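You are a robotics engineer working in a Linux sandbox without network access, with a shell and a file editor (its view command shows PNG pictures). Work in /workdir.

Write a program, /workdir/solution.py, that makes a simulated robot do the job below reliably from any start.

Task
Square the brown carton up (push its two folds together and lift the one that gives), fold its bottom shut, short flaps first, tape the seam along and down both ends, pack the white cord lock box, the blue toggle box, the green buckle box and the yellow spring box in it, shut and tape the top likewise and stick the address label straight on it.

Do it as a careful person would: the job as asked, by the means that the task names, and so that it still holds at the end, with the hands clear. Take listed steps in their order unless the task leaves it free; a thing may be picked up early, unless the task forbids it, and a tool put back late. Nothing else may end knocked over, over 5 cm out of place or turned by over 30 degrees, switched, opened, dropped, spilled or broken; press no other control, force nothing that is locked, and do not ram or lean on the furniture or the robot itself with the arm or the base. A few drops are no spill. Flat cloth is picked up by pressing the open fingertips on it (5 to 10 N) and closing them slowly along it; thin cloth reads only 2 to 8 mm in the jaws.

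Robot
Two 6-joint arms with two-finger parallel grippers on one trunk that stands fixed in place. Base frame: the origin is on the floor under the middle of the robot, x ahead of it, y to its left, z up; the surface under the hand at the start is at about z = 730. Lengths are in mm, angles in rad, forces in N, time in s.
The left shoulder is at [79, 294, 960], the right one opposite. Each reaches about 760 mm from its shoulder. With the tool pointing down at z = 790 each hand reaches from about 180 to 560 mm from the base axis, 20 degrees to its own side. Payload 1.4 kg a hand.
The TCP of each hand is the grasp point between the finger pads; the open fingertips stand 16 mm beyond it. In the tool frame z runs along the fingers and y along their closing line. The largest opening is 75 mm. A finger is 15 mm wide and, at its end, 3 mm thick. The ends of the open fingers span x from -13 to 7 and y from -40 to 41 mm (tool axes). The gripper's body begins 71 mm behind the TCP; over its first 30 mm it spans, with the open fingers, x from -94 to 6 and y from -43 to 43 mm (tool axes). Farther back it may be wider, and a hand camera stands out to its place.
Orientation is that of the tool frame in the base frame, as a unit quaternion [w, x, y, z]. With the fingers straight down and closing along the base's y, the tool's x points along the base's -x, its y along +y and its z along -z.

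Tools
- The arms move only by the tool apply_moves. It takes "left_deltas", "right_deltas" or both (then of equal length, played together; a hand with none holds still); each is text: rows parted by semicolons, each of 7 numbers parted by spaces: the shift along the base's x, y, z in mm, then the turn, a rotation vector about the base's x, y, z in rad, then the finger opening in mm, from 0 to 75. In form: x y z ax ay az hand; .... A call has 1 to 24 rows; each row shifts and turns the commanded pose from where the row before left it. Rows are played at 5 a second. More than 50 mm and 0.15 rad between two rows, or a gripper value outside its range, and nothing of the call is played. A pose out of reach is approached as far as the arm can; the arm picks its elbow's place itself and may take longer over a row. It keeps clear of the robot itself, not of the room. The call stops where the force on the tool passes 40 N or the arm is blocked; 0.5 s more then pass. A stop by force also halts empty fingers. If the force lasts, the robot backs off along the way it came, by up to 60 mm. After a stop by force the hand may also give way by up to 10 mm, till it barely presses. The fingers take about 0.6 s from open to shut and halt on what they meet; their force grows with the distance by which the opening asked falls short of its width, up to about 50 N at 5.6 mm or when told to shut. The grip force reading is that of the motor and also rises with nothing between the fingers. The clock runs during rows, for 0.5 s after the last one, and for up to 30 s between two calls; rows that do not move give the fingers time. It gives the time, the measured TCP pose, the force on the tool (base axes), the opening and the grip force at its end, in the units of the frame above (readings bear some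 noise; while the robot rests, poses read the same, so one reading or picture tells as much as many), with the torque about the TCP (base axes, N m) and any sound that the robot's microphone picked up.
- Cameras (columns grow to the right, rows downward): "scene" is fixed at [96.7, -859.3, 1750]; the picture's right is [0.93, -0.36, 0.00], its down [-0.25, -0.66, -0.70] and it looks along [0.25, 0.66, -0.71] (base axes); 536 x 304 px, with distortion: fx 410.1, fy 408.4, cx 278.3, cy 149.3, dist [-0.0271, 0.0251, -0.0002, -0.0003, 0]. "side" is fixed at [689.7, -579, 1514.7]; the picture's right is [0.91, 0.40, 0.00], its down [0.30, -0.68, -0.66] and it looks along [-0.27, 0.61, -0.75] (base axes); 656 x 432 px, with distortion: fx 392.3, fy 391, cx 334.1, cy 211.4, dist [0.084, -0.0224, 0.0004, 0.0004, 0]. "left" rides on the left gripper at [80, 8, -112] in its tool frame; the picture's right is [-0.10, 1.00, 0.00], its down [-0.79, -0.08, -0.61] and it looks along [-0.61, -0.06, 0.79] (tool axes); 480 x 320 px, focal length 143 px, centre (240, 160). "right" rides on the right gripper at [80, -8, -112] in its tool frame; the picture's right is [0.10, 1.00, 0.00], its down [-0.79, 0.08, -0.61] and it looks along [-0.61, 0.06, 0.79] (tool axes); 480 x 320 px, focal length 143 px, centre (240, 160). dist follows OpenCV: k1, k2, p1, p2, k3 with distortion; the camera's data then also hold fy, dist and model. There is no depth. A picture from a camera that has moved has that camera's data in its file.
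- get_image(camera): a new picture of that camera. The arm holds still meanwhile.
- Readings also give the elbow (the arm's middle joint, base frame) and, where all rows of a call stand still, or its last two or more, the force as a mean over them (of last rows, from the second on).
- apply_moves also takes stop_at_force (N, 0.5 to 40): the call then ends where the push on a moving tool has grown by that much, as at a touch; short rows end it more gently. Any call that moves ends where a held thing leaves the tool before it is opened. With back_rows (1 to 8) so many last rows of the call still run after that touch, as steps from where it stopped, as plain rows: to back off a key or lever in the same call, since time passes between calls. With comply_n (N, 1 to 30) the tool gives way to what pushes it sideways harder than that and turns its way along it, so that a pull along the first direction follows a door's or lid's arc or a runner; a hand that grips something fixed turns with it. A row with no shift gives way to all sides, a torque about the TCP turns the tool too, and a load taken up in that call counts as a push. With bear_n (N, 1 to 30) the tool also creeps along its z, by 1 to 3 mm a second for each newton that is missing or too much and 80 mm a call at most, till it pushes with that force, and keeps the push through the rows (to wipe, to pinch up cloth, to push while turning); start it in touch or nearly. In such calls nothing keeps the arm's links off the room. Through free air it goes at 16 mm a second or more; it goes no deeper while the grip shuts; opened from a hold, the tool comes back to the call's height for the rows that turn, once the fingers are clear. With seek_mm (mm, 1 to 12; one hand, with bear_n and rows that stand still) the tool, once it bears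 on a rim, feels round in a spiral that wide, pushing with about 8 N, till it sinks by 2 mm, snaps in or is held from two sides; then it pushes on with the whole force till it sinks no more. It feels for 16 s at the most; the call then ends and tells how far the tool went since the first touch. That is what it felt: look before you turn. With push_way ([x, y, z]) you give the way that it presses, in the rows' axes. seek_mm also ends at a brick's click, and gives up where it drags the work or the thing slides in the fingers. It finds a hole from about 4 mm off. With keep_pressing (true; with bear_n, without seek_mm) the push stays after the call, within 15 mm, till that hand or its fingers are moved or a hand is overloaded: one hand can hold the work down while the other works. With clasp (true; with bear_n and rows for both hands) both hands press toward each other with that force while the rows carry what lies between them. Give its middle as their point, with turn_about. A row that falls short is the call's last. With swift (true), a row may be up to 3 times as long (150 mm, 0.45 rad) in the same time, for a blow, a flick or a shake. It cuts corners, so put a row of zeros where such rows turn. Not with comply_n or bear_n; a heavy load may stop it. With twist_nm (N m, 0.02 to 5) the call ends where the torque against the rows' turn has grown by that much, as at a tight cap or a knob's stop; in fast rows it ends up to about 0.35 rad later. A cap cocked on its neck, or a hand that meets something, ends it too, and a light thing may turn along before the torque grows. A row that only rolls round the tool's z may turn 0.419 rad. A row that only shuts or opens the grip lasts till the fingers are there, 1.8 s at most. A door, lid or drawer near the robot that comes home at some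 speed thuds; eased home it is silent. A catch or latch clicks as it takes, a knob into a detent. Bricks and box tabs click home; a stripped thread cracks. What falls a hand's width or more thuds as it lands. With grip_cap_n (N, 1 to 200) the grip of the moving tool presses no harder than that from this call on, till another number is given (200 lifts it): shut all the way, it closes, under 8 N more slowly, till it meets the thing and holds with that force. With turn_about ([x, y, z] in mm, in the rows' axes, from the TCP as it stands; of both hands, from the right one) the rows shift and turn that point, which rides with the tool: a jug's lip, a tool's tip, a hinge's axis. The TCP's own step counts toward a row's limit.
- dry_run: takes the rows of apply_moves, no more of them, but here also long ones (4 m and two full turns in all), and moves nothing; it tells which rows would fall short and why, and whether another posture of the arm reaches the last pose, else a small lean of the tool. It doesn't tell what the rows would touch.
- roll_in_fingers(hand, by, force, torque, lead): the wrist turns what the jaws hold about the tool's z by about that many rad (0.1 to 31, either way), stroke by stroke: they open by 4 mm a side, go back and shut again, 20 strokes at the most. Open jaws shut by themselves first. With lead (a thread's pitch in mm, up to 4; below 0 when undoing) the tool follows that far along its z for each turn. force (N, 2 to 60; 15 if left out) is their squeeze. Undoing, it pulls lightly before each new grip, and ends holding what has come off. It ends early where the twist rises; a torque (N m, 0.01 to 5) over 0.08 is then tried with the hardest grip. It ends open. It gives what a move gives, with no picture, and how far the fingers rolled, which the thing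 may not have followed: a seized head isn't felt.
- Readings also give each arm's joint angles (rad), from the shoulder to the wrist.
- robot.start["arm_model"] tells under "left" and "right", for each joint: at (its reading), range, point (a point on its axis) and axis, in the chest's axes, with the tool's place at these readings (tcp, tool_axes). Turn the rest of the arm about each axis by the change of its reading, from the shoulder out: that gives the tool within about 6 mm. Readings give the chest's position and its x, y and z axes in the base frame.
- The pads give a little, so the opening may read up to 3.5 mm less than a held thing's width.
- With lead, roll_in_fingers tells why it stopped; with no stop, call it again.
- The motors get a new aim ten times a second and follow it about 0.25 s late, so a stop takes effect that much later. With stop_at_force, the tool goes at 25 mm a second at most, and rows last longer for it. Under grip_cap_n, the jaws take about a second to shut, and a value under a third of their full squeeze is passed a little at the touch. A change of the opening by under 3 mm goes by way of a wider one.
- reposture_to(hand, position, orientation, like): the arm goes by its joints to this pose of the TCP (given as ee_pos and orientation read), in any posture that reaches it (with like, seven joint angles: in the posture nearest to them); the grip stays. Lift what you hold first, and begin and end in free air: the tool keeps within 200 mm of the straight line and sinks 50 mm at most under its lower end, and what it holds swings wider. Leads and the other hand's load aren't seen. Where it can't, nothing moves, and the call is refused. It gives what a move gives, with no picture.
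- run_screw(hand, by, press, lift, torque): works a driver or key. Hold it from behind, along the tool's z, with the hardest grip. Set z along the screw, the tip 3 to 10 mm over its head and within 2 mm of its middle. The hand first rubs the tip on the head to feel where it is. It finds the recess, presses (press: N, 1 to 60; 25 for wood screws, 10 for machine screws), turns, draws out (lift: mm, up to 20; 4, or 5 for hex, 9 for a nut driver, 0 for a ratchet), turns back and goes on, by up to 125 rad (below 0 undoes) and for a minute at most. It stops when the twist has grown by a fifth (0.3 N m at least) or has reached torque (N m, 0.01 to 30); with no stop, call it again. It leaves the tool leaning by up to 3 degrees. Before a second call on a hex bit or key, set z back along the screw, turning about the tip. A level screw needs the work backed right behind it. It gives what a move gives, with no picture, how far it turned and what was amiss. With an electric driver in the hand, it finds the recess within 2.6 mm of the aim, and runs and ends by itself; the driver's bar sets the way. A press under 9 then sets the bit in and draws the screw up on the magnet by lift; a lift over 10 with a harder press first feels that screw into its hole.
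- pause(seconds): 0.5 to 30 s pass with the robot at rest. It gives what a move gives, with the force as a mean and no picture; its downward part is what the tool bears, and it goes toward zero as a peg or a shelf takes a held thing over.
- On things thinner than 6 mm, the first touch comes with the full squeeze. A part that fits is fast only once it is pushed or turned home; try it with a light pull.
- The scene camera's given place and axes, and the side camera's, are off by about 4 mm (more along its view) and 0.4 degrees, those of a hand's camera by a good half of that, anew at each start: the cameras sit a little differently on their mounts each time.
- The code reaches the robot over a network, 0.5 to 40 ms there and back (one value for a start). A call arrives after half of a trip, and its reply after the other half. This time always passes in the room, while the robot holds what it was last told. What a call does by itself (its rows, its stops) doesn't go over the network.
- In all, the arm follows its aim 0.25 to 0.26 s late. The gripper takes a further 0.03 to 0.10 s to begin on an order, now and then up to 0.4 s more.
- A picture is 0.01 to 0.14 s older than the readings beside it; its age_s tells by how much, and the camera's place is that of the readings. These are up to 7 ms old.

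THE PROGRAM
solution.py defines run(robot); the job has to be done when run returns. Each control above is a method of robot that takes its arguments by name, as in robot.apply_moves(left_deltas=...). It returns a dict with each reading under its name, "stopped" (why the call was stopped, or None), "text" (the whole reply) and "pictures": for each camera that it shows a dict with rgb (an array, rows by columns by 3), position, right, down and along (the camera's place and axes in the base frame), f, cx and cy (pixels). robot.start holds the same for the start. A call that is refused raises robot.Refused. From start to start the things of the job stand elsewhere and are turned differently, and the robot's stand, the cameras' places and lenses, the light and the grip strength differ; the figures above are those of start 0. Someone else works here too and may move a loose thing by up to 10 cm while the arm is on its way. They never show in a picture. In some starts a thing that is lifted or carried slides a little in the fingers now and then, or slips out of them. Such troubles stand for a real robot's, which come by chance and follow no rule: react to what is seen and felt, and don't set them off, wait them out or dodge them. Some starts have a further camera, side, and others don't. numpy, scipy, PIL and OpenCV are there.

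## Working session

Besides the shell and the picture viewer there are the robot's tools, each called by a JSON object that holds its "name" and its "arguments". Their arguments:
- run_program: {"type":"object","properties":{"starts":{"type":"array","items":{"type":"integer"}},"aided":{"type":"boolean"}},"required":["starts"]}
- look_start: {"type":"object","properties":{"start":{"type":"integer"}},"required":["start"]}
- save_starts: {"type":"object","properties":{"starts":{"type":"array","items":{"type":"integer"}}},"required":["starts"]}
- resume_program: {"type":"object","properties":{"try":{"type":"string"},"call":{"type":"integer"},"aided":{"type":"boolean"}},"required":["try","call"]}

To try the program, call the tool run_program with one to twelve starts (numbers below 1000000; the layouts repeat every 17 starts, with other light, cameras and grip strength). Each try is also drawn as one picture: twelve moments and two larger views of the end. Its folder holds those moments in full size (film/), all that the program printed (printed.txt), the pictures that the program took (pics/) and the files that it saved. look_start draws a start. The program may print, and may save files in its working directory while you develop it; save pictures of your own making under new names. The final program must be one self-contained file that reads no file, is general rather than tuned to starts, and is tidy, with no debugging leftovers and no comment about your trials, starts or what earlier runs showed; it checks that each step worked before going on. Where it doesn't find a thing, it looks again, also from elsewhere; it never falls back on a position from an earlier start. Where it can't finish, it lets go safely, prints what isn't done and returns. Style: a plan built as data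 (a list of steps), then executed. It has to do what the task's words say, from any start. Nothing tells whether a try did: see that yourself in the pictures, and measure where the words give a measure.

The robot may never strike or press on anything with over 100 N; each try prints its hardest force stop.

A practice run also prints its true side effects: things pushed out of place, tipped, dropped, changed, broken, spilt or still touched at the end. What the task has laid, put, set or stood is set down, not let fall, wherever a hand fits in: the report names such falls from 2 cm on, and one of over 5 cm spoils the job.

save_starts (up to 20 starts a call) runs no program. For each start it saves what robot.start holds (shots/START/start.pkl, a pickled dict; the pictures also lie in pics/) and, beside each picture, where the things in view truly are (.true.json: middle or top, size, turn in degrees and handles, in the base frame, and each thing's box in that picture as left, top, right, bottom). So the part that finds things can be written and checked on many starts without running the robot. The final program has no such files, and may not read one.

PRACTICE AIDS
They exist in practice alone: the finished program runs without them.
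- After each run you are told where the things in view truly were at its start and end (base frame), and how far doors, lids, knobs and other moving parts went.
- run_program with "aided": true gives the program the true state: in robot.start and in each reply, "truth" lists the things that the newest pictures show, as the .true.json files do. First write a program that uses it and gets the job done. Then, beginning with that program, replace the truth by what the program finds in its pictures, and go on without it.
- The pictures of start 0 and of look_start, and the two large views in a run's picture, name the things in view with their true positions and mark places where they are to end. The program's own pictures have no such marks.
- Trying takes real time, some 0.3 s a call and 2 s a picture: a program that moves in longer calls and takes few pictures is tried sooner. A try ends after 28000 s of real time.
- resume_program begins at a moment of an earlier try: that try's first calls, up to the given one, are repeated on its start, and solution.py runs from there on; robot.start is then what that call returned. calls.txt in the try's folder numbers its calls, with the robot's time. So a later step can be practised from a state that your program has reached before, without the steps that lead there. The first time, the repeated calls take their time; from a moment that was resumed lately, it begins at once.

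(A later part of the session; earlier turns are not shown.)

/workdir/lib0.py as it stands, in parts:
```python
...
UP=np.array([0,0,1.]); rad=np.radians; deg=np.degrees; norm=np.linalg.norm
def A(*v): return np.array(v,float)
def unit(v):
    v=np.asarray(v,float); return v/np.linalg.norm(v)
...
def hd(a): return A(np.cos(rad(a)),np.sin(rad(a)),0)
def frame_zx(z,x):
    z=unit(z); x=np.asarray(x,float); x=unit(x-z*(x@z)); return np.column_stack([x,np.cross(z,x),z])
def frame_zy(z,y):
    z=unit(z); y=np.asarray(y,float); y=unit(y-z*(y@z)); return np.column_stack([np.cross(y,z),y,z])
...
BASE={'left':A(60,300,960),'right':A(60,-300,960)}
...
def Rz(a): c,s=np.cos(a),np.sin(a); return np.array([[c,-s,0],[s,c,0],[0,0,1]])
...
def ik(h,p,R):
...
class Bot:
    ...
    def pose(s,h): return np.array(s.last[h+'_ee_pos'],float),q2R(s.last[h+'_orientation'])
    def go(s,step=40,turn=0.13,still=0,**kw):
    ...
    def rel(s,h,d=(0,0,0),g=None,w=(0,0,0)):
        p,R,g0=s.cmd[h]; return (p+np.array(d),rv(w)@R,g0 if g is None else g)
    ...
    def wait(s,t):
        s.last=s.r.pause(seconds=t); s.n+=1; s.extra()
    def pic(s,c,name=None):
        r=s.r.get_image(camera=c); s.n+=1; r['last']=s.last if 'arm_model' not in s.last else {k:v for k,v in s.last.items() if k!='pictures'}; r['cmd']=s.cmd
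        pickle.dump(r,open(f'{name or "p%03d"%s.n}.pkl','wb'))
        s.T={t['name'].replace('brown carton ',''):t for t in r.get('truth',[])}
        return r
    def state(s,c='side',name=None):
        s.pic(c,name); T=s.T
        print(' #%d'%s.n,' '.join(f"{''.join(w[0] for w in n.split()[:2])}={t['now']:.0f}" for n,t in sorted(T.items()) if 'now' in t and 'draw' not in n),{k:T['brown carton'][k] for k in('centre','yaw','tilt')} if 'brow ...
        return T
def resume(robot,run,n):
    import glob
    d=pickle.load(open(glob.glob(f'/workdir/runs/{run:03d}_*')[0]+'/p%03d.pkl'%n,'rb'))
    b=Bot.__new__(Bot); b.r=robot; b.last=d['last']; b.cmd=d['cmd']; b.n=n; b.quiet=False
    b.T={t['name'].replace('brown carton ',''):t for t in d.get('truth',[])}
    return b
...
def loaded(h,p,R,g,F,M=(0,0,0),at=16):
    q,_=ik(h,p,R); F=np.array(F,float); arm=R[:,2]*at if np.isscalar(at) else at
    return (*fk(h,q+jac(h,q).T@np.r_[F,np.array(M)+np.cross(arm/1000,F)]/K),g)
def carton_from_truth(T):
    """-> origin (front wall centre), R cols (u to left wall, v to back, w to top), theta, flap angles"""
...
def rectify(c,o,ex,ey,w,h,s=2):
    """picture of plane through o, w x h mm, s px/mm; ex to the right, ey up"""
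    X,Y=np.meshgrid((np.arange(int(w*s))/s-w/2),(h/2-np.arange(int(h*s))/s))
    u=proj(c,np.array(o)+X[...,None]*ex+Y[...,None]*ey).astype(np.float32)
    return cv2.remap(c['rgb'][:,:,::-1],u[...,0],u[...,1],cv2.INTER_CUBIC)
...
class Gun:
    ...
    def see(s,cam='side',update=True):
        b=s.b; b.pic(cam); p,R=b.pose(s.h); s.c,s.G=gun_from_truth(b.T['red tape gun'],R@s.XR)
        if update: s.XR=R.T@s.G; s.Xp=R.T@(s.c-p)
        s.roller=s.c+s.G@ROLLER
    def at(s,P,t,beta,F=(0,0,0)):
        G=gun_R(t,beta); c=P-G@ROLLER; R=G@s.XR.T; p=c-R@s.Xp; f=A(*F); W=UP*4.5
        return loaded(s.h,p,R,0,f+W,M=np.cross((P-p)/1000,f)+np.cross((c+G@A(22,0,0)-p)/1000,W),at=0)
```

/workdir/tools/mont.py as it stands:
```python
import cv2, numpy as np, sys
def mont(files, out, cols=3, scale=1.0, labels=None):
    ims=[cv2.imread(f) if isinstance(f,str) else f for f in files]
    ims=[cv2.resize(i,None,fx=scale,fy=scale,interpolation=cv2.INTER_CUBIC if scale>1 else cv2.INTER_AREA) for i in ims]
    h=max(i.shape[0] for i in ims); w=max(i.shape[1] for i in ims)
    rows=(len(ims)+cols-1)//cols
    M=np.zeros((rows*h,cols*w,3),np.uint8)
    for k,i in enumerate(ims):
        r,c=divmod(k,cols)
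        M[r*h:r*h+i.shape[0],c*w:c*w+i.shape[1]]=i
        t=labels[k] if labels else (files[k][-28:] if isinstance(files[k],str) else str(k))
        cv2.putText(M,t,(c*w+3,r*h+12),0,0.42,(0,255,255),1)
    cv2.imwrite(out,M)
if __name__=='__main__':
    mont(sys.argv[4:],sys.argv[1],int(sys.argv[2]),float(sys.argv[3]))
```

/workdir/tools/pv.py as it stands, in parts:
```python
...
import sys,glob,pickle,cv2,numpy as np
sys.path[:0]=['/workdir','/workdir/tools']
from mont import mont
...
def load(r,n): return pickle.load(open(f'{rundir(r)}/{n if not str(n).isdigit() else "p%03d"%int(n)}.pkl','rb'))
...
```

{"name": "resume_program", "arguments": {"try": "019_start4", "call": 19, "aided": true}}

```text
start 4: the program ran to its end; ended at 94 s after 36 calls; force stops 0; side effects: pk gun is still touched; picture: runs/021_start4/film.png
truly, at the start (base frame, mm): white cord lock box middle [525.0, 378.0, 748.0], turned 149.0 degrees; brown carton inside top [408.0, 23.0, 808.0], turned -90.0 degrees; blue toggle box middle [325.0, 371.0, 748.0], turned -108.0 degrees; green buckle box middle [616.0, 167.0, 748.0], turned -173.0 degrees; yellow spring box middle [493.0, 209.0, 748.0], turned 143.0 degrees; address label middle [643.0, -357.0, 805.0], turned -90.0 degrees; brown carton back bottom flap middle [364.0, -127.0, 741.0], turned to 0.0 degrees (shut 90.0, open 0.0); brown carton left bottom flap middle [368.0, 58.0, 738.0], turned to 0.0 degrees (shut 90.0, open 0.0); brown carton front bottom flap middle [364.0, 23.0, 732.0], turned to 0.0 degrees (shut 90.0, open 0.0); brown carton right bottom flap middle [368.0, -162.0, 734.0], turned to -0.0 degrees (shut 90.0, open 0.0); brown carton left wall middle [448.0, 58.0, 738.0], turned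 to 2.0 degrees (shut 90.0, open 0.0); brown carton back wall middle [448.0, -127.0, 741.0], turned to 178.0 degrees (shut 90.0, open 0.0); brown carton right wall middle [448.0, -162.0, 734.0], turned to 2.0 degrees (shut 90.0, open 0.0); brown carton left top flap middle [528.0, 58.0, 738.0], turned to 0.0 degrees (shut 90.0, open 0.0); brown carton front top flap middle [532.0, 23.0, 732.0], turned to 0.0 degrees (shut 90.0, open 0.0); brown carton back top flap middle [532.0, -127.0, 741.0], turned to 0.0 degrees (shut 90.0, open 0.0)
truly, at the end (base frame, mm): white cord lock box middle [525.0, 378.0, 748.0], turned 149.0 degrees; brown carton inside top [385.0, 22.0, 809.0], turned -90.0 degrees; blue toggle box middle [325.0, 371.0, 748.0], turned -108.0 degrees; green buckle box middle [616.0, 167.0, 748.0], turned -173.0 degrees; yellow spring box middle [493.0, 209.0, 748.0], turned 143.0 degrees; address label middle [643.0, -357.0, 805.0], turned -90.0 degrees; red tape gun middle [605.0, -52.0, 839.0], turned 129.0 degrees; brown carton back top flap middle [508.0, -128.0, 741.0], turned to 0.7 degrees (shut 90.0, open 0.0); brown carton right top flap middle [504.0, -163.0, 734.0], turned to -0.3 degrees (shut 90.0, open 0.0); brown carton front top flap middle [508.0, 22.0, 732.0], turned to 0.0 degrees (shut 90.0, open 0.0); brown carton left top flap middle [504.0, 57.0, 738.0], turned to 0.4 degrees (shut 90.0, open 0.0); carton leaflet middle [827.0, 48.0, 863.0], turned -90.0 degrees; brown carton left bottom flap middle [345.0, 58.0, 738.0], turned to 0.0 degrees (shut 90.0, open 0.0); brown carton left wall middle [425.0, 57.0, 738.0], turned to 2.0 degrees (shut 90.0, open 0.0); brown carton back wall middle [424.0, -128.0, 741.0], turned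 to 178.0 degrees (shut 90.0, open 0.0); brown carton right wall middle [424.0, -163.0, 734.0], turned to 2.0 degrees (shut 90.0, open 0.0)
truly, parts that move: brown carton back bottom flap turns from 90 (shut) to 0 (open) degrees: 0 at the start, 0 to 0 on the way, 0 at the end; brown carton left bottom flap turns from 90 (shut) to 0 (open) degrees: 0 at the start, 0 to 0 on the way, 0 at the end; brown carton front bottom flap turns from 90 (shut) to 0 (open) degrees: 0 at the start, 0 to 0 on the way, 0 at the end; brown carton right bottom flap turns from 90 (shut) to 0 (open) degrees: -0 at the start, -0 to -0 on the way, -0 at the end; brown carton left wall turns from 90 (shut) to 0 (open) degrees: 2 at the start, 2 to 2 on the way, 2 at the end; brown carton back wall turns from 90 (shut) to 0 (open) degrees: 178 at the start, 178 to 178 on the way, 178 at the end; brown carton right wall turns from 90 (shut) to 0 (open) degrees: 2 at the start, 2 to 2 on the way, 2 at the end; brown carton left top flap turns from 90 (shut) to 0 (open) degrees: 0 at the start, 0 to 0.4 on the way, 0.4 at the end
23 0 70 0 [-1.5, -1.1, -3.9] [514.  55. 790.] [-0.77 -0.63  0.07] -3 [] [448.0, 58.0, 738.0]
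25 0 40 0 [-1.2, 0.6, -2.7] [524.  54. 771.] [-0.79 -0.61  0.04] -1 [] [448.0, 58.0, 738.0]
  !! stops so far: 1
  !! stopped in row 20 (right hand): the arm was blocked; the commanded pose is now the measured one
27 0 0 0 [0.0, -0.3, 0.2] [537.  65. 751.] [-0.8 -0.6  0. ] -1 [] [448.0, 58.0, 738.0]
  !! stops so far: 2
  !! stopped in row 14 (right hand): the arm was blocked; the commanded pose is now the measured one
29 20 0 0 [0.4, -0.6, 0.0] [547.  74. 753.] [-0.96 -0.26 -0.03] -1 [] [448.0, 58.0, 738.0]
  !! stops so far: 2
31 20 70 0 [0.1, 0.1, -4.9] [507.  63. 807.] [-0.84 -0.53  0.09] -1 [] [448.0, 58.0, 738.0]
  !! stops so far: 2
33 0 40 25 [-0.8, 0.6, -3.1] [513.  51. 784.] [-0.79 -0.62  0.07] 24 [] [448.0, 58.0, 738.0]
  !! stops so far: 2
35 0 0 25 [-1.3, -0.8, 7.0] [530.  58. 751.] [-0.81 -0.58  0.02] 24 [] [448.0, 58.0, 738.0]
  !! stops so far: 2
37 20 0 25 [0.9, -1.5, 5.6] [528.  69. 751.] [-0.83 -0.56  0.02] 24 [] [448.0, 58.0, 738.0]
  !! stops so far: 2
39 20 70 25 [-0.8, -0.3, -3.5] [513.  68. 804.] [-0.81 -0.58  0.03] 24 [] [448.0, 58.0, 738.0]
  !! stops so far: 2
41 0 40 45 [-2.2, -1.6, -2.4] [522.  59. 787.] [-0.8  -0.6   0.02] 44 [] [448.0, 58.0, 738.0]
  !! stops so far: 2
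43 0 0 45 [0.6, -1.5, 7.8] [540.  55. 753.] [-0.81 -0.59 -0.02] 41 [] [448.0, 58.0, 738.0]
  !! stops so far: 2
45 20 0 45 [1.9, -0.3, 6.6] [545.  62. 752.] [-0.84 -0.54 -0.02] 41 [] [448.0, 58.0, 738.0]
  !! stops so far: 2
47 20 70 45 [-0.2, -0.3, -4.6] [516.  67. 806.] [-0.8  -0.6   0.02] 44 [] [442.0, 59.0, 738.0]
  !! stops so far: 2
49 0 40 60 [-1.4, -0.4, -3.7] [524.  59. 787.] [-0.79 -0.61 -0.  ] 59 [] [442.0, 59.0, 738.0]
  !! stops so far: 2
51 0 0 60 [-3.1, -0.5, 10.8] [530.  57. 772.] [-0.78 -0.63 -0.05] 54 [] [435.0, 58.0, 738.0]
  !! stops so far: 2
53 20 0 60 [-1.5, -1.3, 10.3] [530.  58. 769.] [-0.78 -0.62 -0.05] 52 [] [435.0, 58.0, 738.0]
  !! stops so far: 2
55 20 70 60 [0.3, 0.1, -5.5] [514.  63. 809.] [-0.79 -0.61  0.04] 58 [] [425.0, 57.0, 738.0]
```

```bash
cd /workdir && python3 tools/pv.py 21 3 420 130 530,50,790 35 43 47 51 53 55
```

```text
(no output)
```

View /workdir/v/m.png

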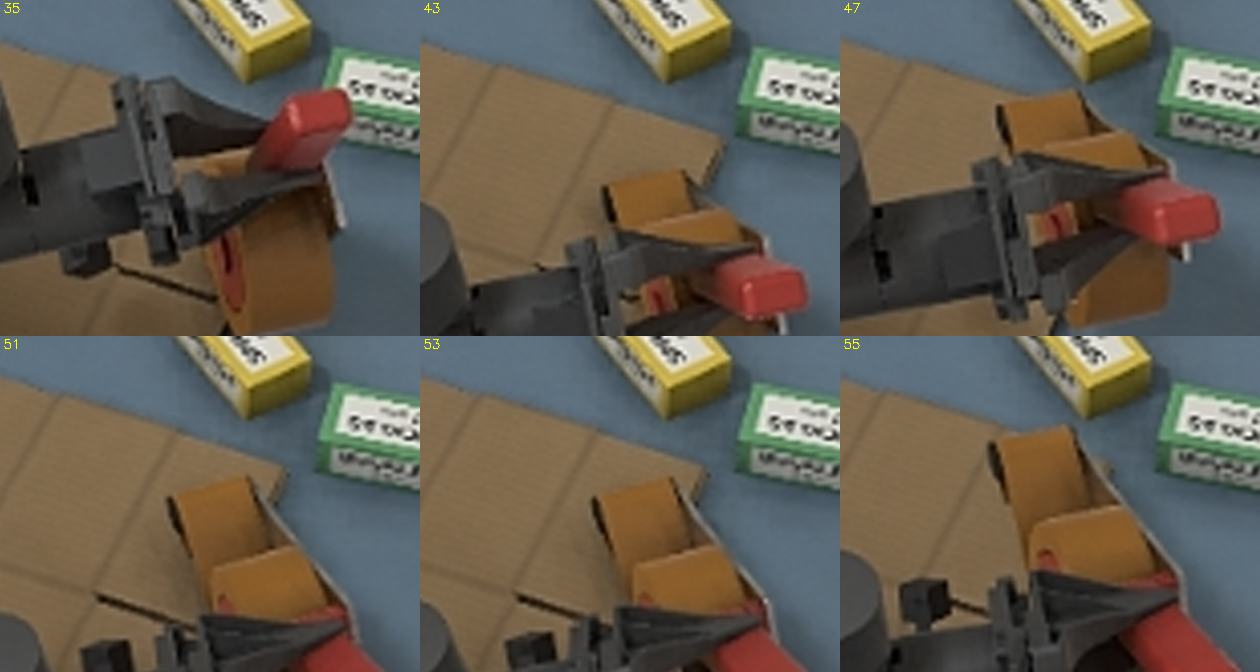

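```bash
cd /workdir && cat > solution.py <<'E'
import sys,os
sys.path.insert(0,'/workdir')
from lib0 import *
def run(robot):
    b=resume(robot,21,23); b.quiet=True
    t=hd(178); P=A(470,58,740+12.5); g=Gun(b); g.see()
    def do(s,z,beta,F=(0,0),up=False):
        b.go(right=g.at(P+t*s+UP*z,t,beta,t*F[0]-UP*F[1]),step=15,turn=.08,still=5); g.see(update=up)
        print(b.n,s,z,beta,b.last['right_wrist_force'],g.roller.round(),g.G[:,2],round(deg(np.arctan2(g.G[:,0]@t,-g.G[2,0]))),[v for n,v in b.T.items() if 'tape' in n and 'gun' not in n])
    do(0,70,0,up=True)
    for beta,F in((0,9),(-30,9),(-60,9)):
        do(0,40,beta,up=True); do(0,0,beta,(0,F),up=True); do(0,0,beta,(0,F)); do(40,0,beta,(0,F)); do(60,70,beta)
E
```

```text
(no output)
```

{"name": "resume_program", "arguments": {"try": "021_start4", "call": 23, "aided": true}}

```text
start 4: the program ran to its end; ended at 85 s after 33 calls; force stops 0; side effects: pk gun is still touched; picture: runs/022_start4/film.png
truly, at the start (base frame, mm): white cord lock box middle [525.0, 378.0, 748.0], turned 149.0 degrees; brown carton inside top [408.0, 23.0, 808.0], turned -90.0 degrees; blue toggle box middle [325.0, 371.0, 748.0], turned -108.0 degrees; green buckle box middle [616.0, 167.0, 748.0], turned -173.0 degrees; yellow spring box middle [493.0, 209.0, 748.0], turned 143.0 degrees; address label middle [643.0, -357.0, 805.0], turned -90.0 degrees; brown carton back bottom flap middle [364.0, -127.0, 741.0], turned to 0.0 degrees (shut 90.0, open 0.0); brown carton left bottom flap middle [368.0, 58.0, 738.0], turned to 0.0 degrees (shut 90.0, open 0.0); brown carton front bottom flap middle [364.0, 23.0, 732.0], turned to 0.0 degrees (shut 90.0, open 0.0); brown carton right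 bottom flap middle [368.0, -162.0, 734.0], turned to -0.0 degrees (shut 90.0, open 0.0); brown carton left wall middle [448.0, 58.0, 738.0], turned to 2.0 degrees (shut 90.0, open 0.0); brown carton back wall middle [448.0, -127.0, 741.0], turned to 178.0 degrees (shut 90.0, open 0.0); brown carton right wall middle [448.0, -162.0, 734.0], turned to 2.0 degrees (shut 90.0, open 0.0); brown carton left top flap middle [528.0, 58.0, 738.0], turned to 0.0 degrees (shut 90.0, open 0.0); brown carton front top flap middle [532.0, 23.0, 732.0], turned to 0.0 degrees (shut 90.0, open 0.0); brown carton back top flap middle [532.0, -127.0, 741.0], turned to 0.0 degrees (shut 90.0, open 0.0)
truly, at the end (base frame, mm): white cord lock box middle [525.0, 378.0, 748.0], turned 149.0 degrees; brown carton inside top [409.0, 22.0, 808.0], turned -90.0 degrees; blue toggle box middle [325.0, 371.0, 748.0], turned -108.0 degrees; green buckle box middle [616.0, 167.0, 748.0], turned -173.0 degrees; yellow spring box middle [493.0, 209.0, 748.0], turned 143.0 degrees; address label middle [643.0, -357.0, 805.0], turned -90.0 degrees; red tape gun middle [360.0, 58.0, 893.0], turned -7.0 degrees; brown carton left bottom flap middle [368.0, 58.0, 738.0], turned to 0.0 degrees (shut 90.0, open 0.0); brown carton front bottom flap middle [364.0, 22.0, 732.0], turned to 0.0 degrees (shut 90.0, open 0.0); brown carton left wall middle [448.0, 58.0, 738.0], turned to 2.0 degrees (shut 90.0, open 0.0); brown carton back bottom flap middle [364.0, -127.0, 741.0], turned to 0.0 degrees (shut 90.0, open 0.0); brown carton left top flap middle [528.0, 57.0, 738.0], turned to 0.0 degrees (shut 90.0, open 0.0); brown carton front top flap middle [532.0, 22.0, 732.0], turned to 0.0 degrees (shut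 90.0, open 0.0); brown carton back wall middle [448.0, -128.0, 741.0], turned to 178.0 degrees (shut 90.0, open 0.0); brown carton right bottom flap middle [368.0, -163.0, 734.0], turned to -0.0 degrees (shut 90.0, open 0.0); brown carton right wall middle [448.0, -163.0, 734.0], turned to 2.0 degrees (shut 90.0, open 0.0)
truly, parts that move: brown carton back bottom flap turns from 90 (shut) to 0 (open) degrees: 0 at the start, 0 to 0 on the way, 0 at the end; brown carton left bottom flap turns from 90 (shut) to 0 (open) degrees: 0 at the start, 0 to 0 on the way, 0 at the end; brown carton front bottom flap turns from 90 (shut) to 0 (open) degrees: 0 at the start, 0 to 0 on the way, 0 at the end; brown carton right bottom flap turns from 90 (shut) to 0 (open) degrees: -0 at the start, -0 to -0 on the way, -0 at the end; brown carton left wall turns from 90 (shut) to 0 (open) degrees: 2 at the start, 2 to 2 on the way, 2 at the end; brown carton back wall turns from 90 (shut) to 0 (open) degrees: 178 at the start, 178 to 178 on the way, 178 at the end; brown carton right wall turns from 90 (shut) to 0 (open) degrees: 2 at the start, 2 to 2 on the way, 2 at the end; brown carton left top flap turns from 90 (shut) to 0 (open) degrees: 0 at the start, 0 to 0 on the way, 0 at the end
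ght hand out of reach, approached as far as the arm can: row 17 (row 17: joint 5 at its end (1 is at the shoulder); short by 6.0 mm and 0.07 rad)
26 0 70 0 [-1.5, -0.8, -4.5] [399.  -8. 777.] [ 0.32 -0.94  0.16] -2 []
28 0 40 0 [-1.7, -1.0, -4.0] [483.  60. 819.] [-0.03 -1.   -0.02] -5 []
30 0 0 0 [-2.4, -0.7, 1.1] [474.  52. 752.] [-0.01 -1.    0.02] -2 []
32 0 0 0 [-0.5, 0.0, 2.0] [474.  52. 752.] [-0.   -1.    0.02] -2 []
34 40 0 0 [1.4, 0.3, 1.1] [450.  54. 753.] [-0.01 -1.    0.02] -4 []
36 60 70 0 [0.0, 0.7, -5.2] [432.  60. 834.] [-0.04 -1.    0.  ] -4 []
38 0 40 -30 [1.8, 0.1, -5.3] [492.  56. 818.] [-0.03 -1.    0.02] -34 []
40 0 0 -30 [-1.0, -0.9, 2.7] [462.  48. 753.] [-0.   -1.    0.05] -28 []
42 0 0 -30 [0.1, -1.3, 2.2] [462.  48. 753.] [ 0.   -1.    0.05] -28 []
44 40 0 -30 [0.9, 0.1, 0.5] [433.  50. 753.] [-0.02 -1.    0.05] -30 []
46 60 70 -30 [-0.5, 0.3, -4.3] [424.  59. 839.] [ 0.   -1.    0.02] -33 []
UNREACH right 0 2 7 [332.3   64.69 955.42] [ 0.63  0.37  2.41 -1.51  0.59 -0.48] -0.03
  !! right hand out of reach, approached as far as the arm can: row 7 (row 7: joint 4 at its end (1 is at the shoulder); short by 14.0 mm and 0.087 rad)
48 0 40 -60 [0.1, -0.2, -3.9] [481.  59. 837.] [-0.03 -1.    0.02] -60 []
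UNREACH right 0 3 10 [311.15  52.9  818.95] [ 0.66  0.57  2.5  -1.5   0.59 -0.87] -0.02
  !! right hand out of reach, approached as far as the arm can: row 3 (row 3: joint 4 at its end (1 is at the shoulder); short by 16.0 mm and 0.035 rad)
50 0 0 -60 [0.5, 0.4, -3.5] [470.  48. 805.] [-0.03 -1.    0.07] -57 []
UNREACH right 0 2 8 [310.83  54.27 819.11] [ 0.66  0.59  2.51 -1.49  0.59 -0.87] -0.02
  !! right hand out of reach, approached as far as the arm can: row 2 (row 2: joint 4 at its end (1 is at the shoulder); short by 9.0 mm and 0.017 rad)
52 0 0 -60 [0.6, -0.2, -3.4] [464.  42. 783.] [-0.04 -1.    0.09] -56 []
UNREACH right 0 2 8 [272.33  54.95 819.7 ] [ 0.69  0.61  2.55 -1.51  0.62 -0.88] -0.04
  !! right hand out of reach, approached as far as the arm can: row 2 (row 2: joint 4 at its end (1 is at the shoulder); short by 15.0 mm and 0.017 rad)
54 40 0 -60 [0.8, 0.1, -3.8] [454.  40. 772.] [-0.04 -0.99  0.1 ] -55 []
UNREACH right 0 1 7 [269.08  67.93 983.38] [ 0.69  0.53  2.55 -1.49  0.62 -0.9 ] -0.02
  !! right hand out of reach, approached as far as the arm can: row 2 (row 2: joint 4 at its end (1 is at the shoulder); short by 12.0 mm and 0.052 rad)
56 60 70 -60 [0.2, 0.2, -5.6] [445.  40. 771.] [-0.04 -0.99  0.12] -55 []
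```

```bash
cd /workdir
cat runs/011_start4/solution.py runs/012_start4/solution.py; cut -c1-170 runs/012_start4/printed.txt | head -40; python3 tools/pv.py 12 3 420 260 450,0,820 17 23 29
```

```text
import sys,os
sys.path.insert(0,'/workdir')
from lib0 import *
def run(robot):
    b=Bot(robot); b.quiet=True
    T={t['name'].replace('brown carton ',''):t for t in robot.start['truth']}
    tip=lambda p,R,g=0:(p-R[:,2]*16,R,g)
    ex=unit(A(*T['left top flap']['centre'])-T['left bottom flap']['centre']); ey=np.cross(UP,ex)
    lf=A(*T['left wall']['centre'])+ey*75; lf[2]=730; rf=lf-ey*370
    RL=frame_zy(-UP-ey*np.tan(rad(5)),ey); RR=frame_zy(-UP+ey*np.tan(rad(5)),ey)
    b.go(left=tip(lf+ey*15+UP*30,RL),right=tip(rf-ey*15+UP*30,RR),still=2)
    b.go(left=tip(lf+ey*15-UP*15,RL),stop_at_force=4)
    b.go(right=tip(rf-ey*15-UP*15,RR),stop_at_force=4)
    pl=b.pose('left')[0]-ey*12; pr=b.pose('right')[0]+ey*12
    for F,dz in [(10,0),(10,15),(15,15),(20,15),(25,15),(30,15),(30,40),(34,70),(34,110)]:
        b.go(left=loaded('left',pl-ey*F*.5,RL,0,-ey*F-UP*2),right=loaded('right',pr+ey*(F*.5+dz*dz/740)+UP*dz,RR,0,ey*F-UP*F*dz/370+UP),step=15)
        print(F,dz,b.pose('left')[0],b.pose('right')[0],b.last['right_wrist_force'],deg(np.arcsin(b.pose('left')[1][1,2])).round(),deg(np.arcsin(b.pose('right')[1][1,2])).round())
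        T=b.state()
        if T['left wall']['now']>4: break
import sys,os
sys.path.insert(0,'/workdir')
from lib0 import *
def run(robot):
    b=resume(robot,11,15); b.quiet=True; ey=A(0,1,0)
    tip=lambda p,R,g=0:(p-R[:,2]*16,R,g)
    lf=A(450,136,731)
    def at(th,F):
        RL=frame_zy(-UP-ey*np.tan(rad(np.clip(th-48,5,60))),ey); RR=frame_zy(-UP+ey*np.tan(rad(np.clip(th-65,5,50))),ey)
        f=lf-ey*(220+150*np.cos(rad(th)))+UP*(150*np.sin(rad(th))); u=unit(lf-f)
        s=min(th/3,15)
        return dict(left=loaded('left',*tip(lf+ey*(3-F*.45),RL),-ey*F*u[1]-UP*1),right=loaded('right',*tip(f-ey*(3-F*.45)+RR[:,2]*(4+s),RR),u*F+UP*.5))
    for th,F in [(12,16),(20,10),(30,7),(45,5),(60,4),(75,3),(90,3)]:
        b.go(**at(th,F),step=15)
        print(th,F,b.pose('left')[0],b.pose('right')[0],b.last['right_wrist_force'])
        T=b.state()
    b.go(right=b.rel('right',-ey*90),step=10)
    b.state(); b.wait(5); b.state()
12 16 [454.1 131.8 750.6] [ 456.5 -228.3  764.8] [0.8, -18.3, 0.8]
 #17 bb=0 bt=0 bw=171 fb=0 ft=0 lb=0 lt=0 lw=9 rb=-0 rt=-0 
20 10 [454.  134.3 750.1] [ 455.1 -227.2  779.9] [0.6, -13.1, 1.0]
 #19 bb=0 bt=0 bw=166 fb=0 ft=0 lb=0 lt=0 lw=14 rb=-0 rt=-0 
30 7 [454.2 136.6 750.2] [ 452.1 -224.5  798.5] [-0.8, -8.1, 0.3]
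 #21 bb=0 bt=0 bw=165 fb=0 ft=0 lb=0 lt=0 lw=15 rb=-0 rt=-0 
45 5 [453.8 145.4 749.6] [ 452.2 -211.6  822.8] [1.6, -9.2, -0.2]
 #23 bb=0 bt=0 bw=165 ft=0 lb=0 lt=0 lw=15 rb=-0 rt=-0 rw=15 
60 4 [452.7 158.  749.4] [ 452.  -192.7  849.8] [-0.4, -9.9, 1.0]
 #25 bt=0 bw=164 fb=0 ft=0 lb=0 lt=0 lw=16 rb=-0 rt=-0 rw=16 
75 3 [452.8 158.5 751.2] [ 452.8 -142.5  876.9] [0.2, -5.2, 5.2]
 #27 bb=0 bt=0 bw=117 ft=0 lb=0 lt=0 lw=63 rb=-0 rt=-0 rw=63 
90 3 [454.6 146.9 755.2] [455.7 -84.8 876.2] [2.0, -0.5, 0.5]
 #29 bb=0 bt=0 bw=82 ft=0 lb=0 lt=0 lw=98 rb=-0 rt=-0 rw=98 
 #31 bb=0 bt=0 bw=120 fb=0 ft=0 lb=0 lt=0 lw=60 rb=-0 rt=-0 
 #33 bb=0 bt=0 bw=120 fb=0 ft=0 lb=0 lt=0 lw=60 rb=-0 rt=-0 
```

View /workdir/v/m.png

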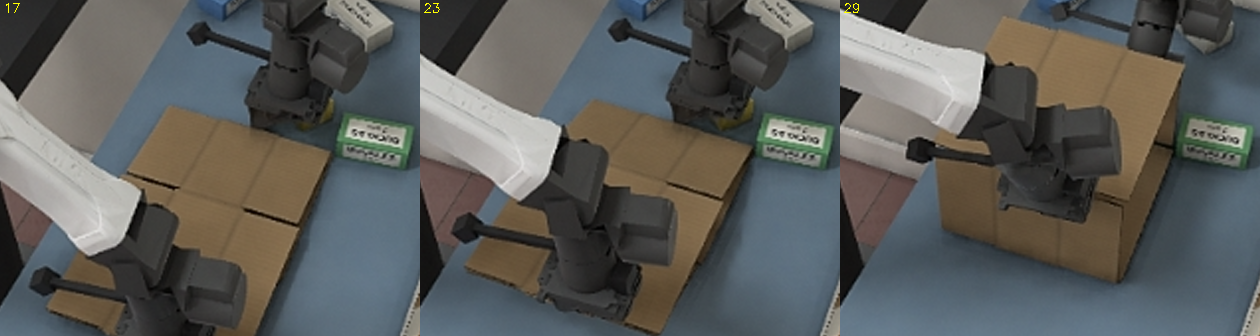

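```bash
cd /workdir && cat > tools/lay.py <<'E'
import sys,glob,json,pickle; sys.path[:0]=['/workdir','/workdir/tools']
from lib0 import *
from mont import mont
def truth(i):
    T={}
    for f in glob.glob(f'/workdir/shots/{i}/pics/*true.json'):
        for t in json.load(open(f))['things']: T[t['name'].replace('brown carton ','')]=t
    return T
def start(i): return pickle.load(open(f'/workdir/shots/{i}/start.pkl','rb'))
if __name__=='__main__':
  ims=[]
  for i in range(17):
    T=truth(i); T.update(truth(i+17)); S=start(i); s=.24; W,H=1500,1000; o=A(420,0,730)
    im=rectify(S['pictures']['scene'],o,A(0,-1,0),A(1,0,0),W,H,s); im2=rectify(S['pictures']['side'],o,A(0,-1,0),A(1,0,0),W,H,s)
    im=np.where(im2.sum(-1,keepdims=True)>0,im2,im).copy()
    px=lambda p:(int((W/2-p[1])*s),int((H/2-(p[0]-o[0]))*s))
    def rect(c,yaw,a,b,col):
        c=A(*c); cv2.polylines(im,[np.array([px(c+hd(yaw)*a/2*i+hd(yaw+90)*b/2*j) for i,j in((1,1),(1,-1),(-1,-1),(-1,1))])],True,col,1)
    for n,t in T.items():
        if 'size' in t and 'centre' in t and n!='brown carton': rect(t['centre'],t['yaw'],*t['size'][:2],(0,0,255) if 'gun' in n else (255,0,255))
    oo,R,*_=carton_from_truth(T); yaw=deg(np.arctan2(R[1,0],R[0,0])); rect(oo-R[:,0]*75,yaw,370,243,(0,255,255))
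    for h in BASE: cv2.circle(im,px(BASE[h]),4,(0,255,0),-1)
    cv2.drawMarker(im,px((450,0)),(0,255,0),cv2.MARKER_CROSS,10)
    print(i,(oo-R[:,0]*75).round()[:2],round(yaw-90),'gun',T.get('red tape gun',{}).get('centre'),T.get('red tape gun',{}).get('yaw'),'lab',T['address label']['centre'][:2],T['address label']['yaw']+90)
    ims.append(im)
  mont(ims,'/workdir/v/m.png',4,1.0,[str(i) for i in range(17)])
E
python3 tools/lay.py
```

```text
0 [ 384. -102.] 19 gun None None lab [638.0, -318.0] -16.0
1 [498.  48.] 0 gun None None lab [693.0, -257.0] 0.0
2 [383. 237.] 54 gun None None lab [710.0, 202.0] 40.0
3 [454. -39.] -9 gun None None lab [632.0, -307.0] 36.0
4 [448. -52.] 0 gun None None lab [643.0, -357.0] 0.0
5 [514. -66.] 42 gun [528.0, -370.0, 759.0] -7.0 lab [790.0, -240.0] -26.0
6 [416. -48.] -26 gun None None lab [622.0, -275.0] -14.0
7 [406.  34.] 1 gun None None lab [607.0, -334.0] 36.0
8 [372. -35.] 8 gun None None lab [534.0, -266.0] -20.0
9 [430. -68.] -16 gun None None lab [685.0, -301.0] -1.0
10 [ 503. -125.] -6 gun None None lab [680.0, -236.0] -17.0
11 [427.  36.] 28 gun None None lab [623.0, -159.0] -21.0
12 [328. -59.] 12 gun None None lab [543.0, -307.0] 0.0
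13 [336. -96.] -18 gun None None lab [617.0, -326.0] -21.0
14 [483. -13.] 6 gun None None lab [745.0, -164.0] -25.0
15 [ 273. -204.] -46 gun None None lab [303.0, -485.0] -58.0
16 [432. -67.] 23 gun None None lab [705.0, -304.0] 18.0
```

View /workdir/v/m.png

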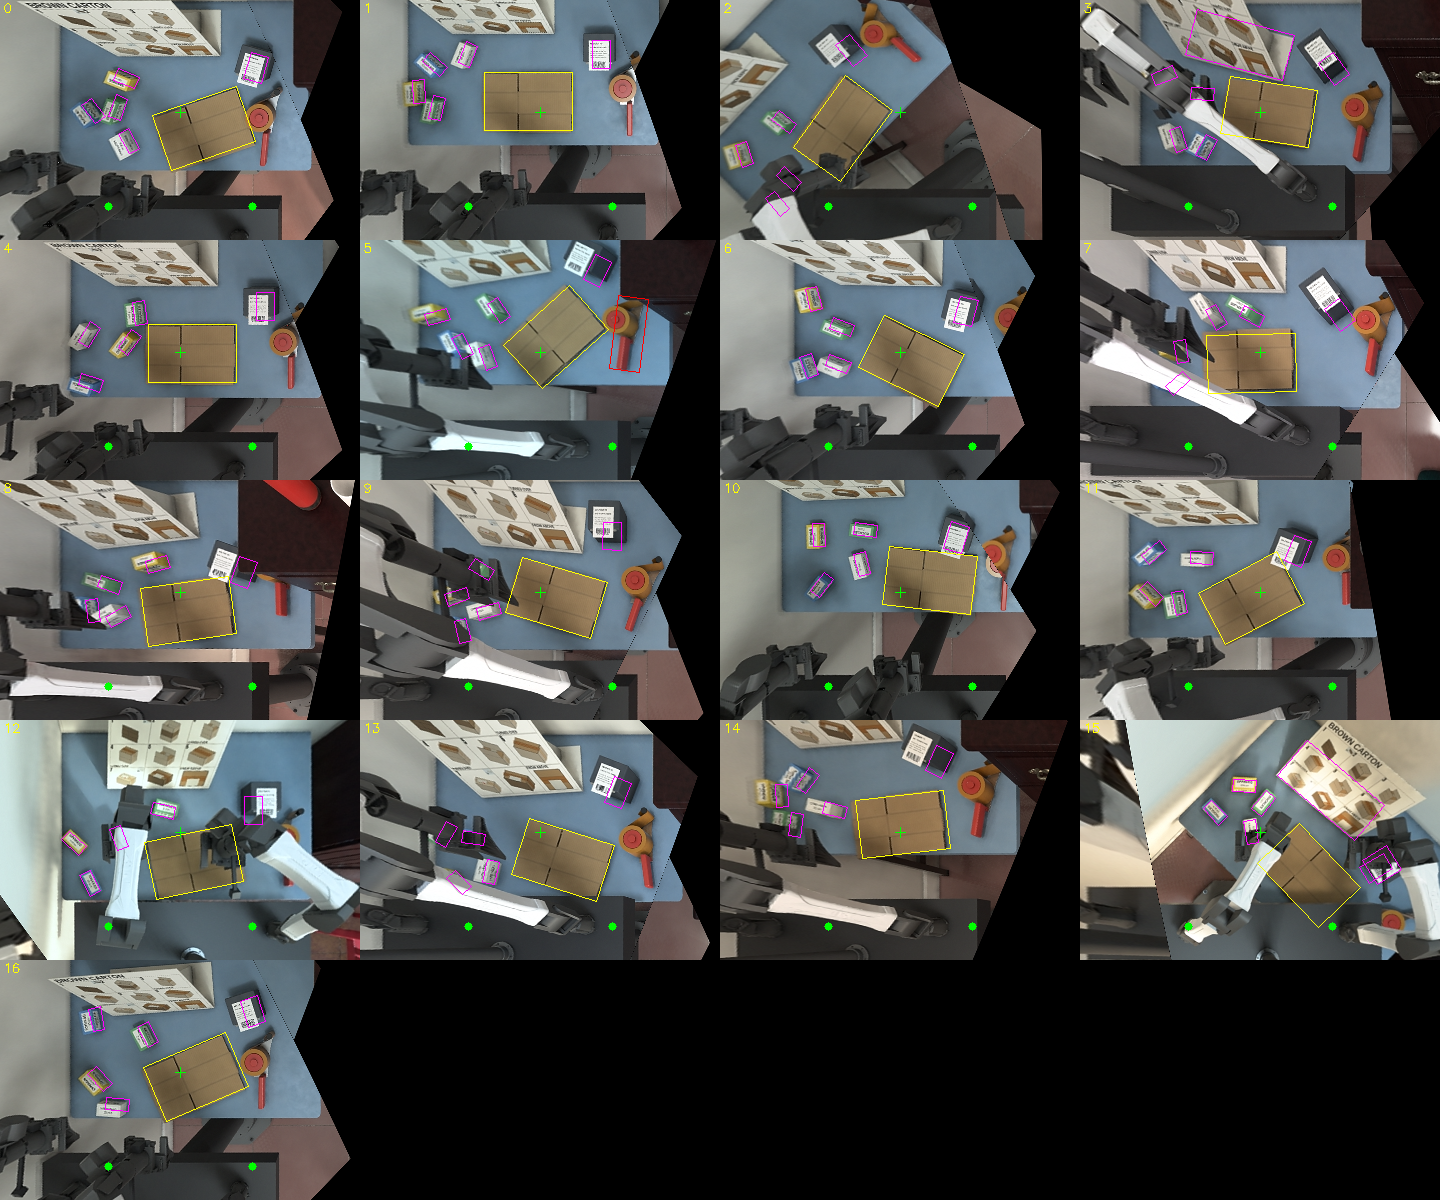

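```bash
cd /workdir
cat > tools/s2.py <<'E'
import sys; sys.path.insert(0,'/workdir')
from lib0 import *
# pitch range of a hand clasping at y=-+115, tool alpha off the clasp axis
for al in (30,45,60):
  for roll in (0,90,-90):
    print('alpha',al,'roll',roll)
    for x in (330,400,470,540):
        row=[]
        for y,yaw in ((0,0),(-80,0),(80,0),(0,20),(0,-20)):
            u=hd(90+yaw); f=hd(yaw); ph=np.arange(40,260,2); ok=[]
            for a in ph:
                d=f*np.sin(rad(a))+UP*np.cos(rad(a)); z=u*np.cos(rad(al))+d*np.sin(rad(al))
                R=frame_zx(z,np.cross(u,d))@Rz(rad(roll)); p=A(x,y,860)-u*115-z*16
                ok.append(ik('right',p,R)[1]>0)
            ok=np.array(ok); row.append('%3d..%3d'%(ph[ok].min(),ph[ok].max()) if ok.any() else '   --   ')
        print('  ',x,' '.join(row))
E
python3 tools/s2.py
```

```text
alpha 30 roll 0
   330 110..236 102..220 112..250  96..196 150..258
   400 104..220 100..206 104..234  92..178 118..258
   470  96..204  94..192  96..216  88..160 110..254
   540  88..182  88..174  86..186  84..134 100..244
alpha 30 roll 90
   330 118..240 102..226 124..252  96..204    --   
   400 108..228 100..214 110..240  92..186    --   
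   470  98..214  94..200  98..228  88..166 122..134
   540  86..200  88..186  84..208  80..132 106..136
alpha 30 roll -90
   330 134..232 124..216 124..246 102..198 160..258
   400 116..220 108..206 116..232  98..184 132..258
   470 108..208 104..196 106..218  92..114 120..252
   540  98..194  96..184  96..196  88..112 110..242
alpha 45 roll 0
   330 118..228 118..218 108..234 100..198 138..258
   400 106..214 104..206 104..220  96..184 112..246
   470 100..198  98..192  98..200  90..168 106..236
   540  92..180  92..176  90..178  84..148 100..220
alpha 45 roll 90
   330 120..232 112..222 120..240 102..206 242..258
   400 112..220 106..212 112..226  96..192 240..250
   470 104..208 100..200 102..214  90..178 116..240
   540  94..194  92..188  92..196  82..154 108..138
alpha 45 roll -90
   330 132..224 134..216 116..232 110..200 138..252
   400 114..214 114..206 112..218 104..190 116..244
   470 108..202 108..196 104..204  98..178 112..232
   540 100..188 100..186  98..186  90..164 106..218
alpha 60 roll 0
   330 120..220 124..216 104..222 104..198 118..246
   400 104..206 106..204 102..208 100..186 104..234
   470 100..194 100..192  98..190  94..172 102..220
   540  94..176  96..176  92..172  88..154  98..204
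alpha 60 roll 90
   330 132..224 130..218 116..228 108..204 234..248
   400 112..212 112..208 110..216 102..192 230..238
   470 106..202 106..198 104..204  94..180 112..124
   540  98..190  98..186  96..188  86..162 104..130
alpha 60 roll -90
   330 124..218 134..214 108..220 112..202 104..242
   400 112..208 118..204 106..208 106..192 106..230
   470 106..196 108..196 102..196 100..180 104..218
   540 100..184 102..184  96..178  94..168 100..204
```

```bash
cd /workdir && cat > solution.py <<'E'
import sys,os
sys.path.insert(0,'/workdir')
from lib0 import *
def run(robot):
    b=resume(robot,12,29); b.quiet=True; ey=A(0,1,0)
    tip=lambda p,R,g=0:(p-R[:,2]*16,R,g)
    b.state(); o,R,th,*_=b.C; H=o-R[:,0]*113; RR=b.cmd['right'][1]
    def at(th,r=128): return tip(H-ey*r*np.cos(rad(th))+UP*(r*np.sin(rad(th))),RR)
    b.go(right=at(108),step=5); b.state()
    b.go(left=b.rel('left',ey*25+UP*25),step=8); b.state()
    b.go(left=b.rel('left',ey*150+UP*80)); b.state()
    for th in (120,135,150):
        b.go(right=at(th),step=8); b.state(); print(b.pose('right')[0],b.last['right_wrist_force'])
    b.go(right=[at(135),at(120),at(105,135),at(90,150),at(80,200)],step=8); b.state(); b.wait(10); b.state()
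E
```

```text
(no output)
```

{"name": "resume_program", "arguments": {"try": "012_start4", "call": 29, "aided": true}}

```text
start 4: the program ran to its end; ended at 49 s after 18 calls; force stops 0; side effects: none; picture: runs/023_start4/film.png
truly, at the start (base frame, mm): white cord lock box middle [525.0, 378.0, 748.0], turned 149.0 degrees; brown carton inside top [408.0, 23.0, 808.0], turned -90.0 degrees; blue toggle box middle [325.0, 371.0, 748.0], turned -108.0 degrees; green buckle box middle [616.0, 167.0, 748.0], turned -173.0 degrees; yellow spring box middle [493.0, 209.0, 748.0], turned 143.0 degrees; address label middle [643.0, -357.0, 805.0], turned -90.0 degrees; brown carton back bottom flap middle [364.0, -127.0, 741.0], turned to 0.0 degrees (shut 90.0, open 0.0); brown carton left bottom flap middle [368.0, 58.0, 738.0], turned to 0.0 degrees (shut 90.0, open 0.0); brown carton front bottom flap middle [364.0, 23.0, 732.0], turned to 0.0 degrees (shut 90.0, open 0.0); brown carton right bottom flap middle [368.0, -162.0, 734.0], turned to -0.0 degrees (shut 90.0, open 0.0); brown carton left wall middle [448.0, 58.0, 738.0], turned to 2.0 degrees (shut 90.0, open 0.0); brown carton back wall middle [448.0, -127.0, 741.0], turned to 178.0 degrees (shut 90.0, open 0.0); brown carton right wall middle [448.0, -162.0, 734.0], turned to 2.0 degrees (shut 90.0, open 0.0); brown carton left top flap middle [528.0, 58.0, 738.0], turned to 0.0 degrees (shut 90.0, open 0.0); brown carton front top flap middle [532.0, 23.0, 732.0], turned to 0.0 degrees (shut 90.0, open 0.0); brown carton back top flap middle [532.0, -127.0, 741.0], turned to 0.0 degrees (shut 90.0, open 0.0)
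truly, at the end (base frame, mm): white cord lock box middle [525.0, 378.0, 748.0], turned 149.0 degrees; brown carton inside top [404.0, 145.0, 808.0], turned -89.0 degrees; blue toggle box middle [325.0, 371.0, 748.0], turned -108.0 degrees; green buckle box middle [617.0, 167.0, 748.0], turned -174.0 degrees; yellow spring box middle [486.0, 284.0, 748.0], turned 179.0 degrees; address label middle [643.0, -357.0, 805.0], turned -90.0 degrees; brown carton left wall middle [442.0, 204.0, 788.0], turned to 45.4 degrees (shut 90.0, open 0.0); brown carton left top flap middle [522.0, 205.0, 788.0], turned to 1.4 degrees (shut 90.0, open 0.0); brown carton left bottom flap middle [362.0, 203.0, 788.0], turned to 0.0 degrees (shut 90.0, open 0.0); brown carton right wall middle [447.0, -18.0, 786.0], turned to 45.4 degrees (shut 90.0, open 0.0); brown carton front top flap middle [527.0, 147.0, 732.0], turned to 0.0 degrees (shut 90.0, open 0.0); brown carton back wall middle [446.0, 41.0, 842.0], turned to 134.6 degrees (shut 90.0, open 0.0); brown carton right top flap middle [527.0, -16.0, 786.0], turned to 1.2 degrees (shut 90.0, open 0.0); brown carton right bottom flap middle [367.0, -20.0, 786.0], turned to -0.0 degrees (shut 90.0, open 0.0); brown carton back top flap middle [529.0, 42.0, 842.0], turned to 0.0 degrees (shut 90.0, open 0.0); brown carton back bottom flap middle [362.0, 39.0, 842.0], turned to 0.0 degrees (shut 90.0, open 0.0)
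truly, parts that move: brown carton back bottom flap turns from 90 (shut) to 0 (open) degrees: 0 at the start, 0 to 0 on the way, 0 at the end; brown carton left bottom flap turns from 90 (shut) to 0 (open) degrees: 0 at the start, 0 to 0 on the way, 0 at the end; brown carton front bottom flap turns from 90 (shut) to 0 (open) degrees: 0 at the start, 0 to 0.1 on the way, 0.1 at the end; brown carton right bottom flap turns from 90 (shut) to 0 (open) degrees: -0 at the start, -0 to -0 on the way, -0 at the end; brown carton left wall turns from 90 (shut) to 0 (open) degrees: 2 at the start, 2 to 107.5 on the way, 45.4 at the end; brown carton back wall turns from 90 (shut) to 0 (open) degrees: 178 at the start, 72.5 to 178 on the way, 134.6 at the end; brown carton right wall turns from 90 (shut) to 0 (open) degrees: 2 at the start, 2 to 107.5 on the way, 45.4 at the end; brown carton left top flap turns from 90 (shut) to 0 (open) degrees: 0 at the start, 0 to 1.9 on the way, 1.4 at the end
 #30 th=98  mid [450.  33. 814.] u [-0.02  1.    0.05] w [1.   0.02 0.01] 
 #32 th=108 lt=2 mid [449.  44. 812.] u [-0.01  1.    0.05] w [1.   0.01 0.  ] 
 #34 th=100 lt=1 mid [445.  53. 815.] u [-0.04  1.    0.06] w [ 1.    0.04 -0.  ] 
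  !! the left forearm leant on something, up to 14 N
  !! stops so far: 1
  !! stopped in row 5 (left hand): the arm was blocked (forearm on something outside); the commanded pose is now the measured one
 #36 th=79 lt=1 mid [446.  69. 808.] u [-0.01  1.   -0.01] w [1.   0.01 0.  ] 
  !! stops so far: 1
 #38 th=77 lt=1 mid [445.  92. 807.] u [ 0.01  1.   -0.  ] w [ 1.   -0.01 -0.  ] 
[451.  -42.9 863.2] [-1.4, -0.9, 0.2]
  !! stops so far: 1
 #40 th=77 lt=1 mid [444. 117. 807.] u [0.02 1.   0.  ] w [ 1.   -0.02 -0.  ] 
[452.6 -16.9 843.7] [-2.0, -1.7, 0.0]
  !! stops so far: 1
 #42 th=81 lt=1 rt=1 mid [443. 133. 808.] u [-0.01  1.    0.  ] w [1.   0.01 0.  ] 
[453.2   4.6 816.8] [-1.4, -2.2, -0.1]
  !! stops so far: 1
  !! stops so far: 1
 #45 th=45 lt=1 rt=1 mid [445.  93. 787.] u [-0.02  1.   -0.  ] w [1.   0.02 0.  ] 
  !! stops so far: 1
 #47 th=45 lt=1 rt=1 mid [445.  93. 787.] u [-0.02  1.   -0.  ] w [1.   0.02 0.  ]
```

```bash
cd /workdir
cat > solution.py <<'E'
import sys,os
sys.path.insert(0,'/workdir')
from lib0 import *
def run(robot):
    b=Bot(robot); b.quiet=True
    T={t['name'].replace('brown carton ',''):t for t in robot.start['truth']}
    tip=lambda p,R,g=0:(p-R[:,2]*16,R,g)
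    hook=lambda p,R,d:(p-R@A(0,-37.5,16-d),R,75)
    ex=unit(A(*T['left top flap']['centre'])-T['left bottom flap']['centre']); ey=np.cross(UP,ex)
    lf=A(*T['left wall']['centre'])+ey*75; lf[2]=730; rf=lf-ey*370
    lean=lambda a:frame_zy(-UP+ey*np.tan(rad(a)),ey)
    RL=lean(-5); RR=lean(22)
    b.go(left=tip(lf+ey*15+UP*30,RL),right=hook(rf-ey*12+UP*30,RR,0),still=2)
    b.go(left=tip(lf+ey*15-UP*15,RL),stop_at_force=4)
    b.go(right=hook(rf-ey*12-UP*15,RR,0),stop_at_force=4)
    zl=(b.pose('left')[0]+b.pose('left')[1][:,2]*16)[2]-730; zr=(b.pose('right')[0]+b.pose('right')[1]@A(0,-37.5,16))[2]-730; print(zl,zr)
    def at(th,F,Fz=0):
        H=rf+ey*150*np.cos(rad(min(th,90))); f=H-ey*150*np.cos(rad(th))+UP*150*np.sin(rad(th)); l=H+ey*223
        RL=lean(-np.clip(th-48,5,60))
        return dict(left=loaded('left',*tip(l-ey*F*.45+UP*zl,RL),-ey*F-UP*1.5),right=loaded('right',*hook(f+ey*(F*.45-3)+UP*zr,RR,min(th/3,20)),ey*F+UP*(.5-Fz),at=RR@A(0,-37.5,6)))
    for th,F in [(0,10),(2,20),(4,30),(9,30),(15,22),(25,14),(40,9),(60,6),(80,4),(95,3)]:
        b.go(**at(th,F),step=10)
        print(th,F,b.pose('left')[0],b.pose('right')[0],b.last['right_wrist_force'],end='')
        T=b.state()
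    b.go(**at(100,2,5),step=5); b.state()
    b.go(left=b.rel('left',ey*130+UP*40),step=15); b.state()
    for th in (115,135,152):
        b.go(right=at(th,0,3)['right'],step=8); b.state(); print(b.pose('right')[0],b.last['right_wrist_force'])
    b.go(right=[at(t,0,0)['right'] for t in (135,120,105)],step=8); b.go(right=b.rel('right',UP*50)); b.state()
E
```

```text
(no output)
```

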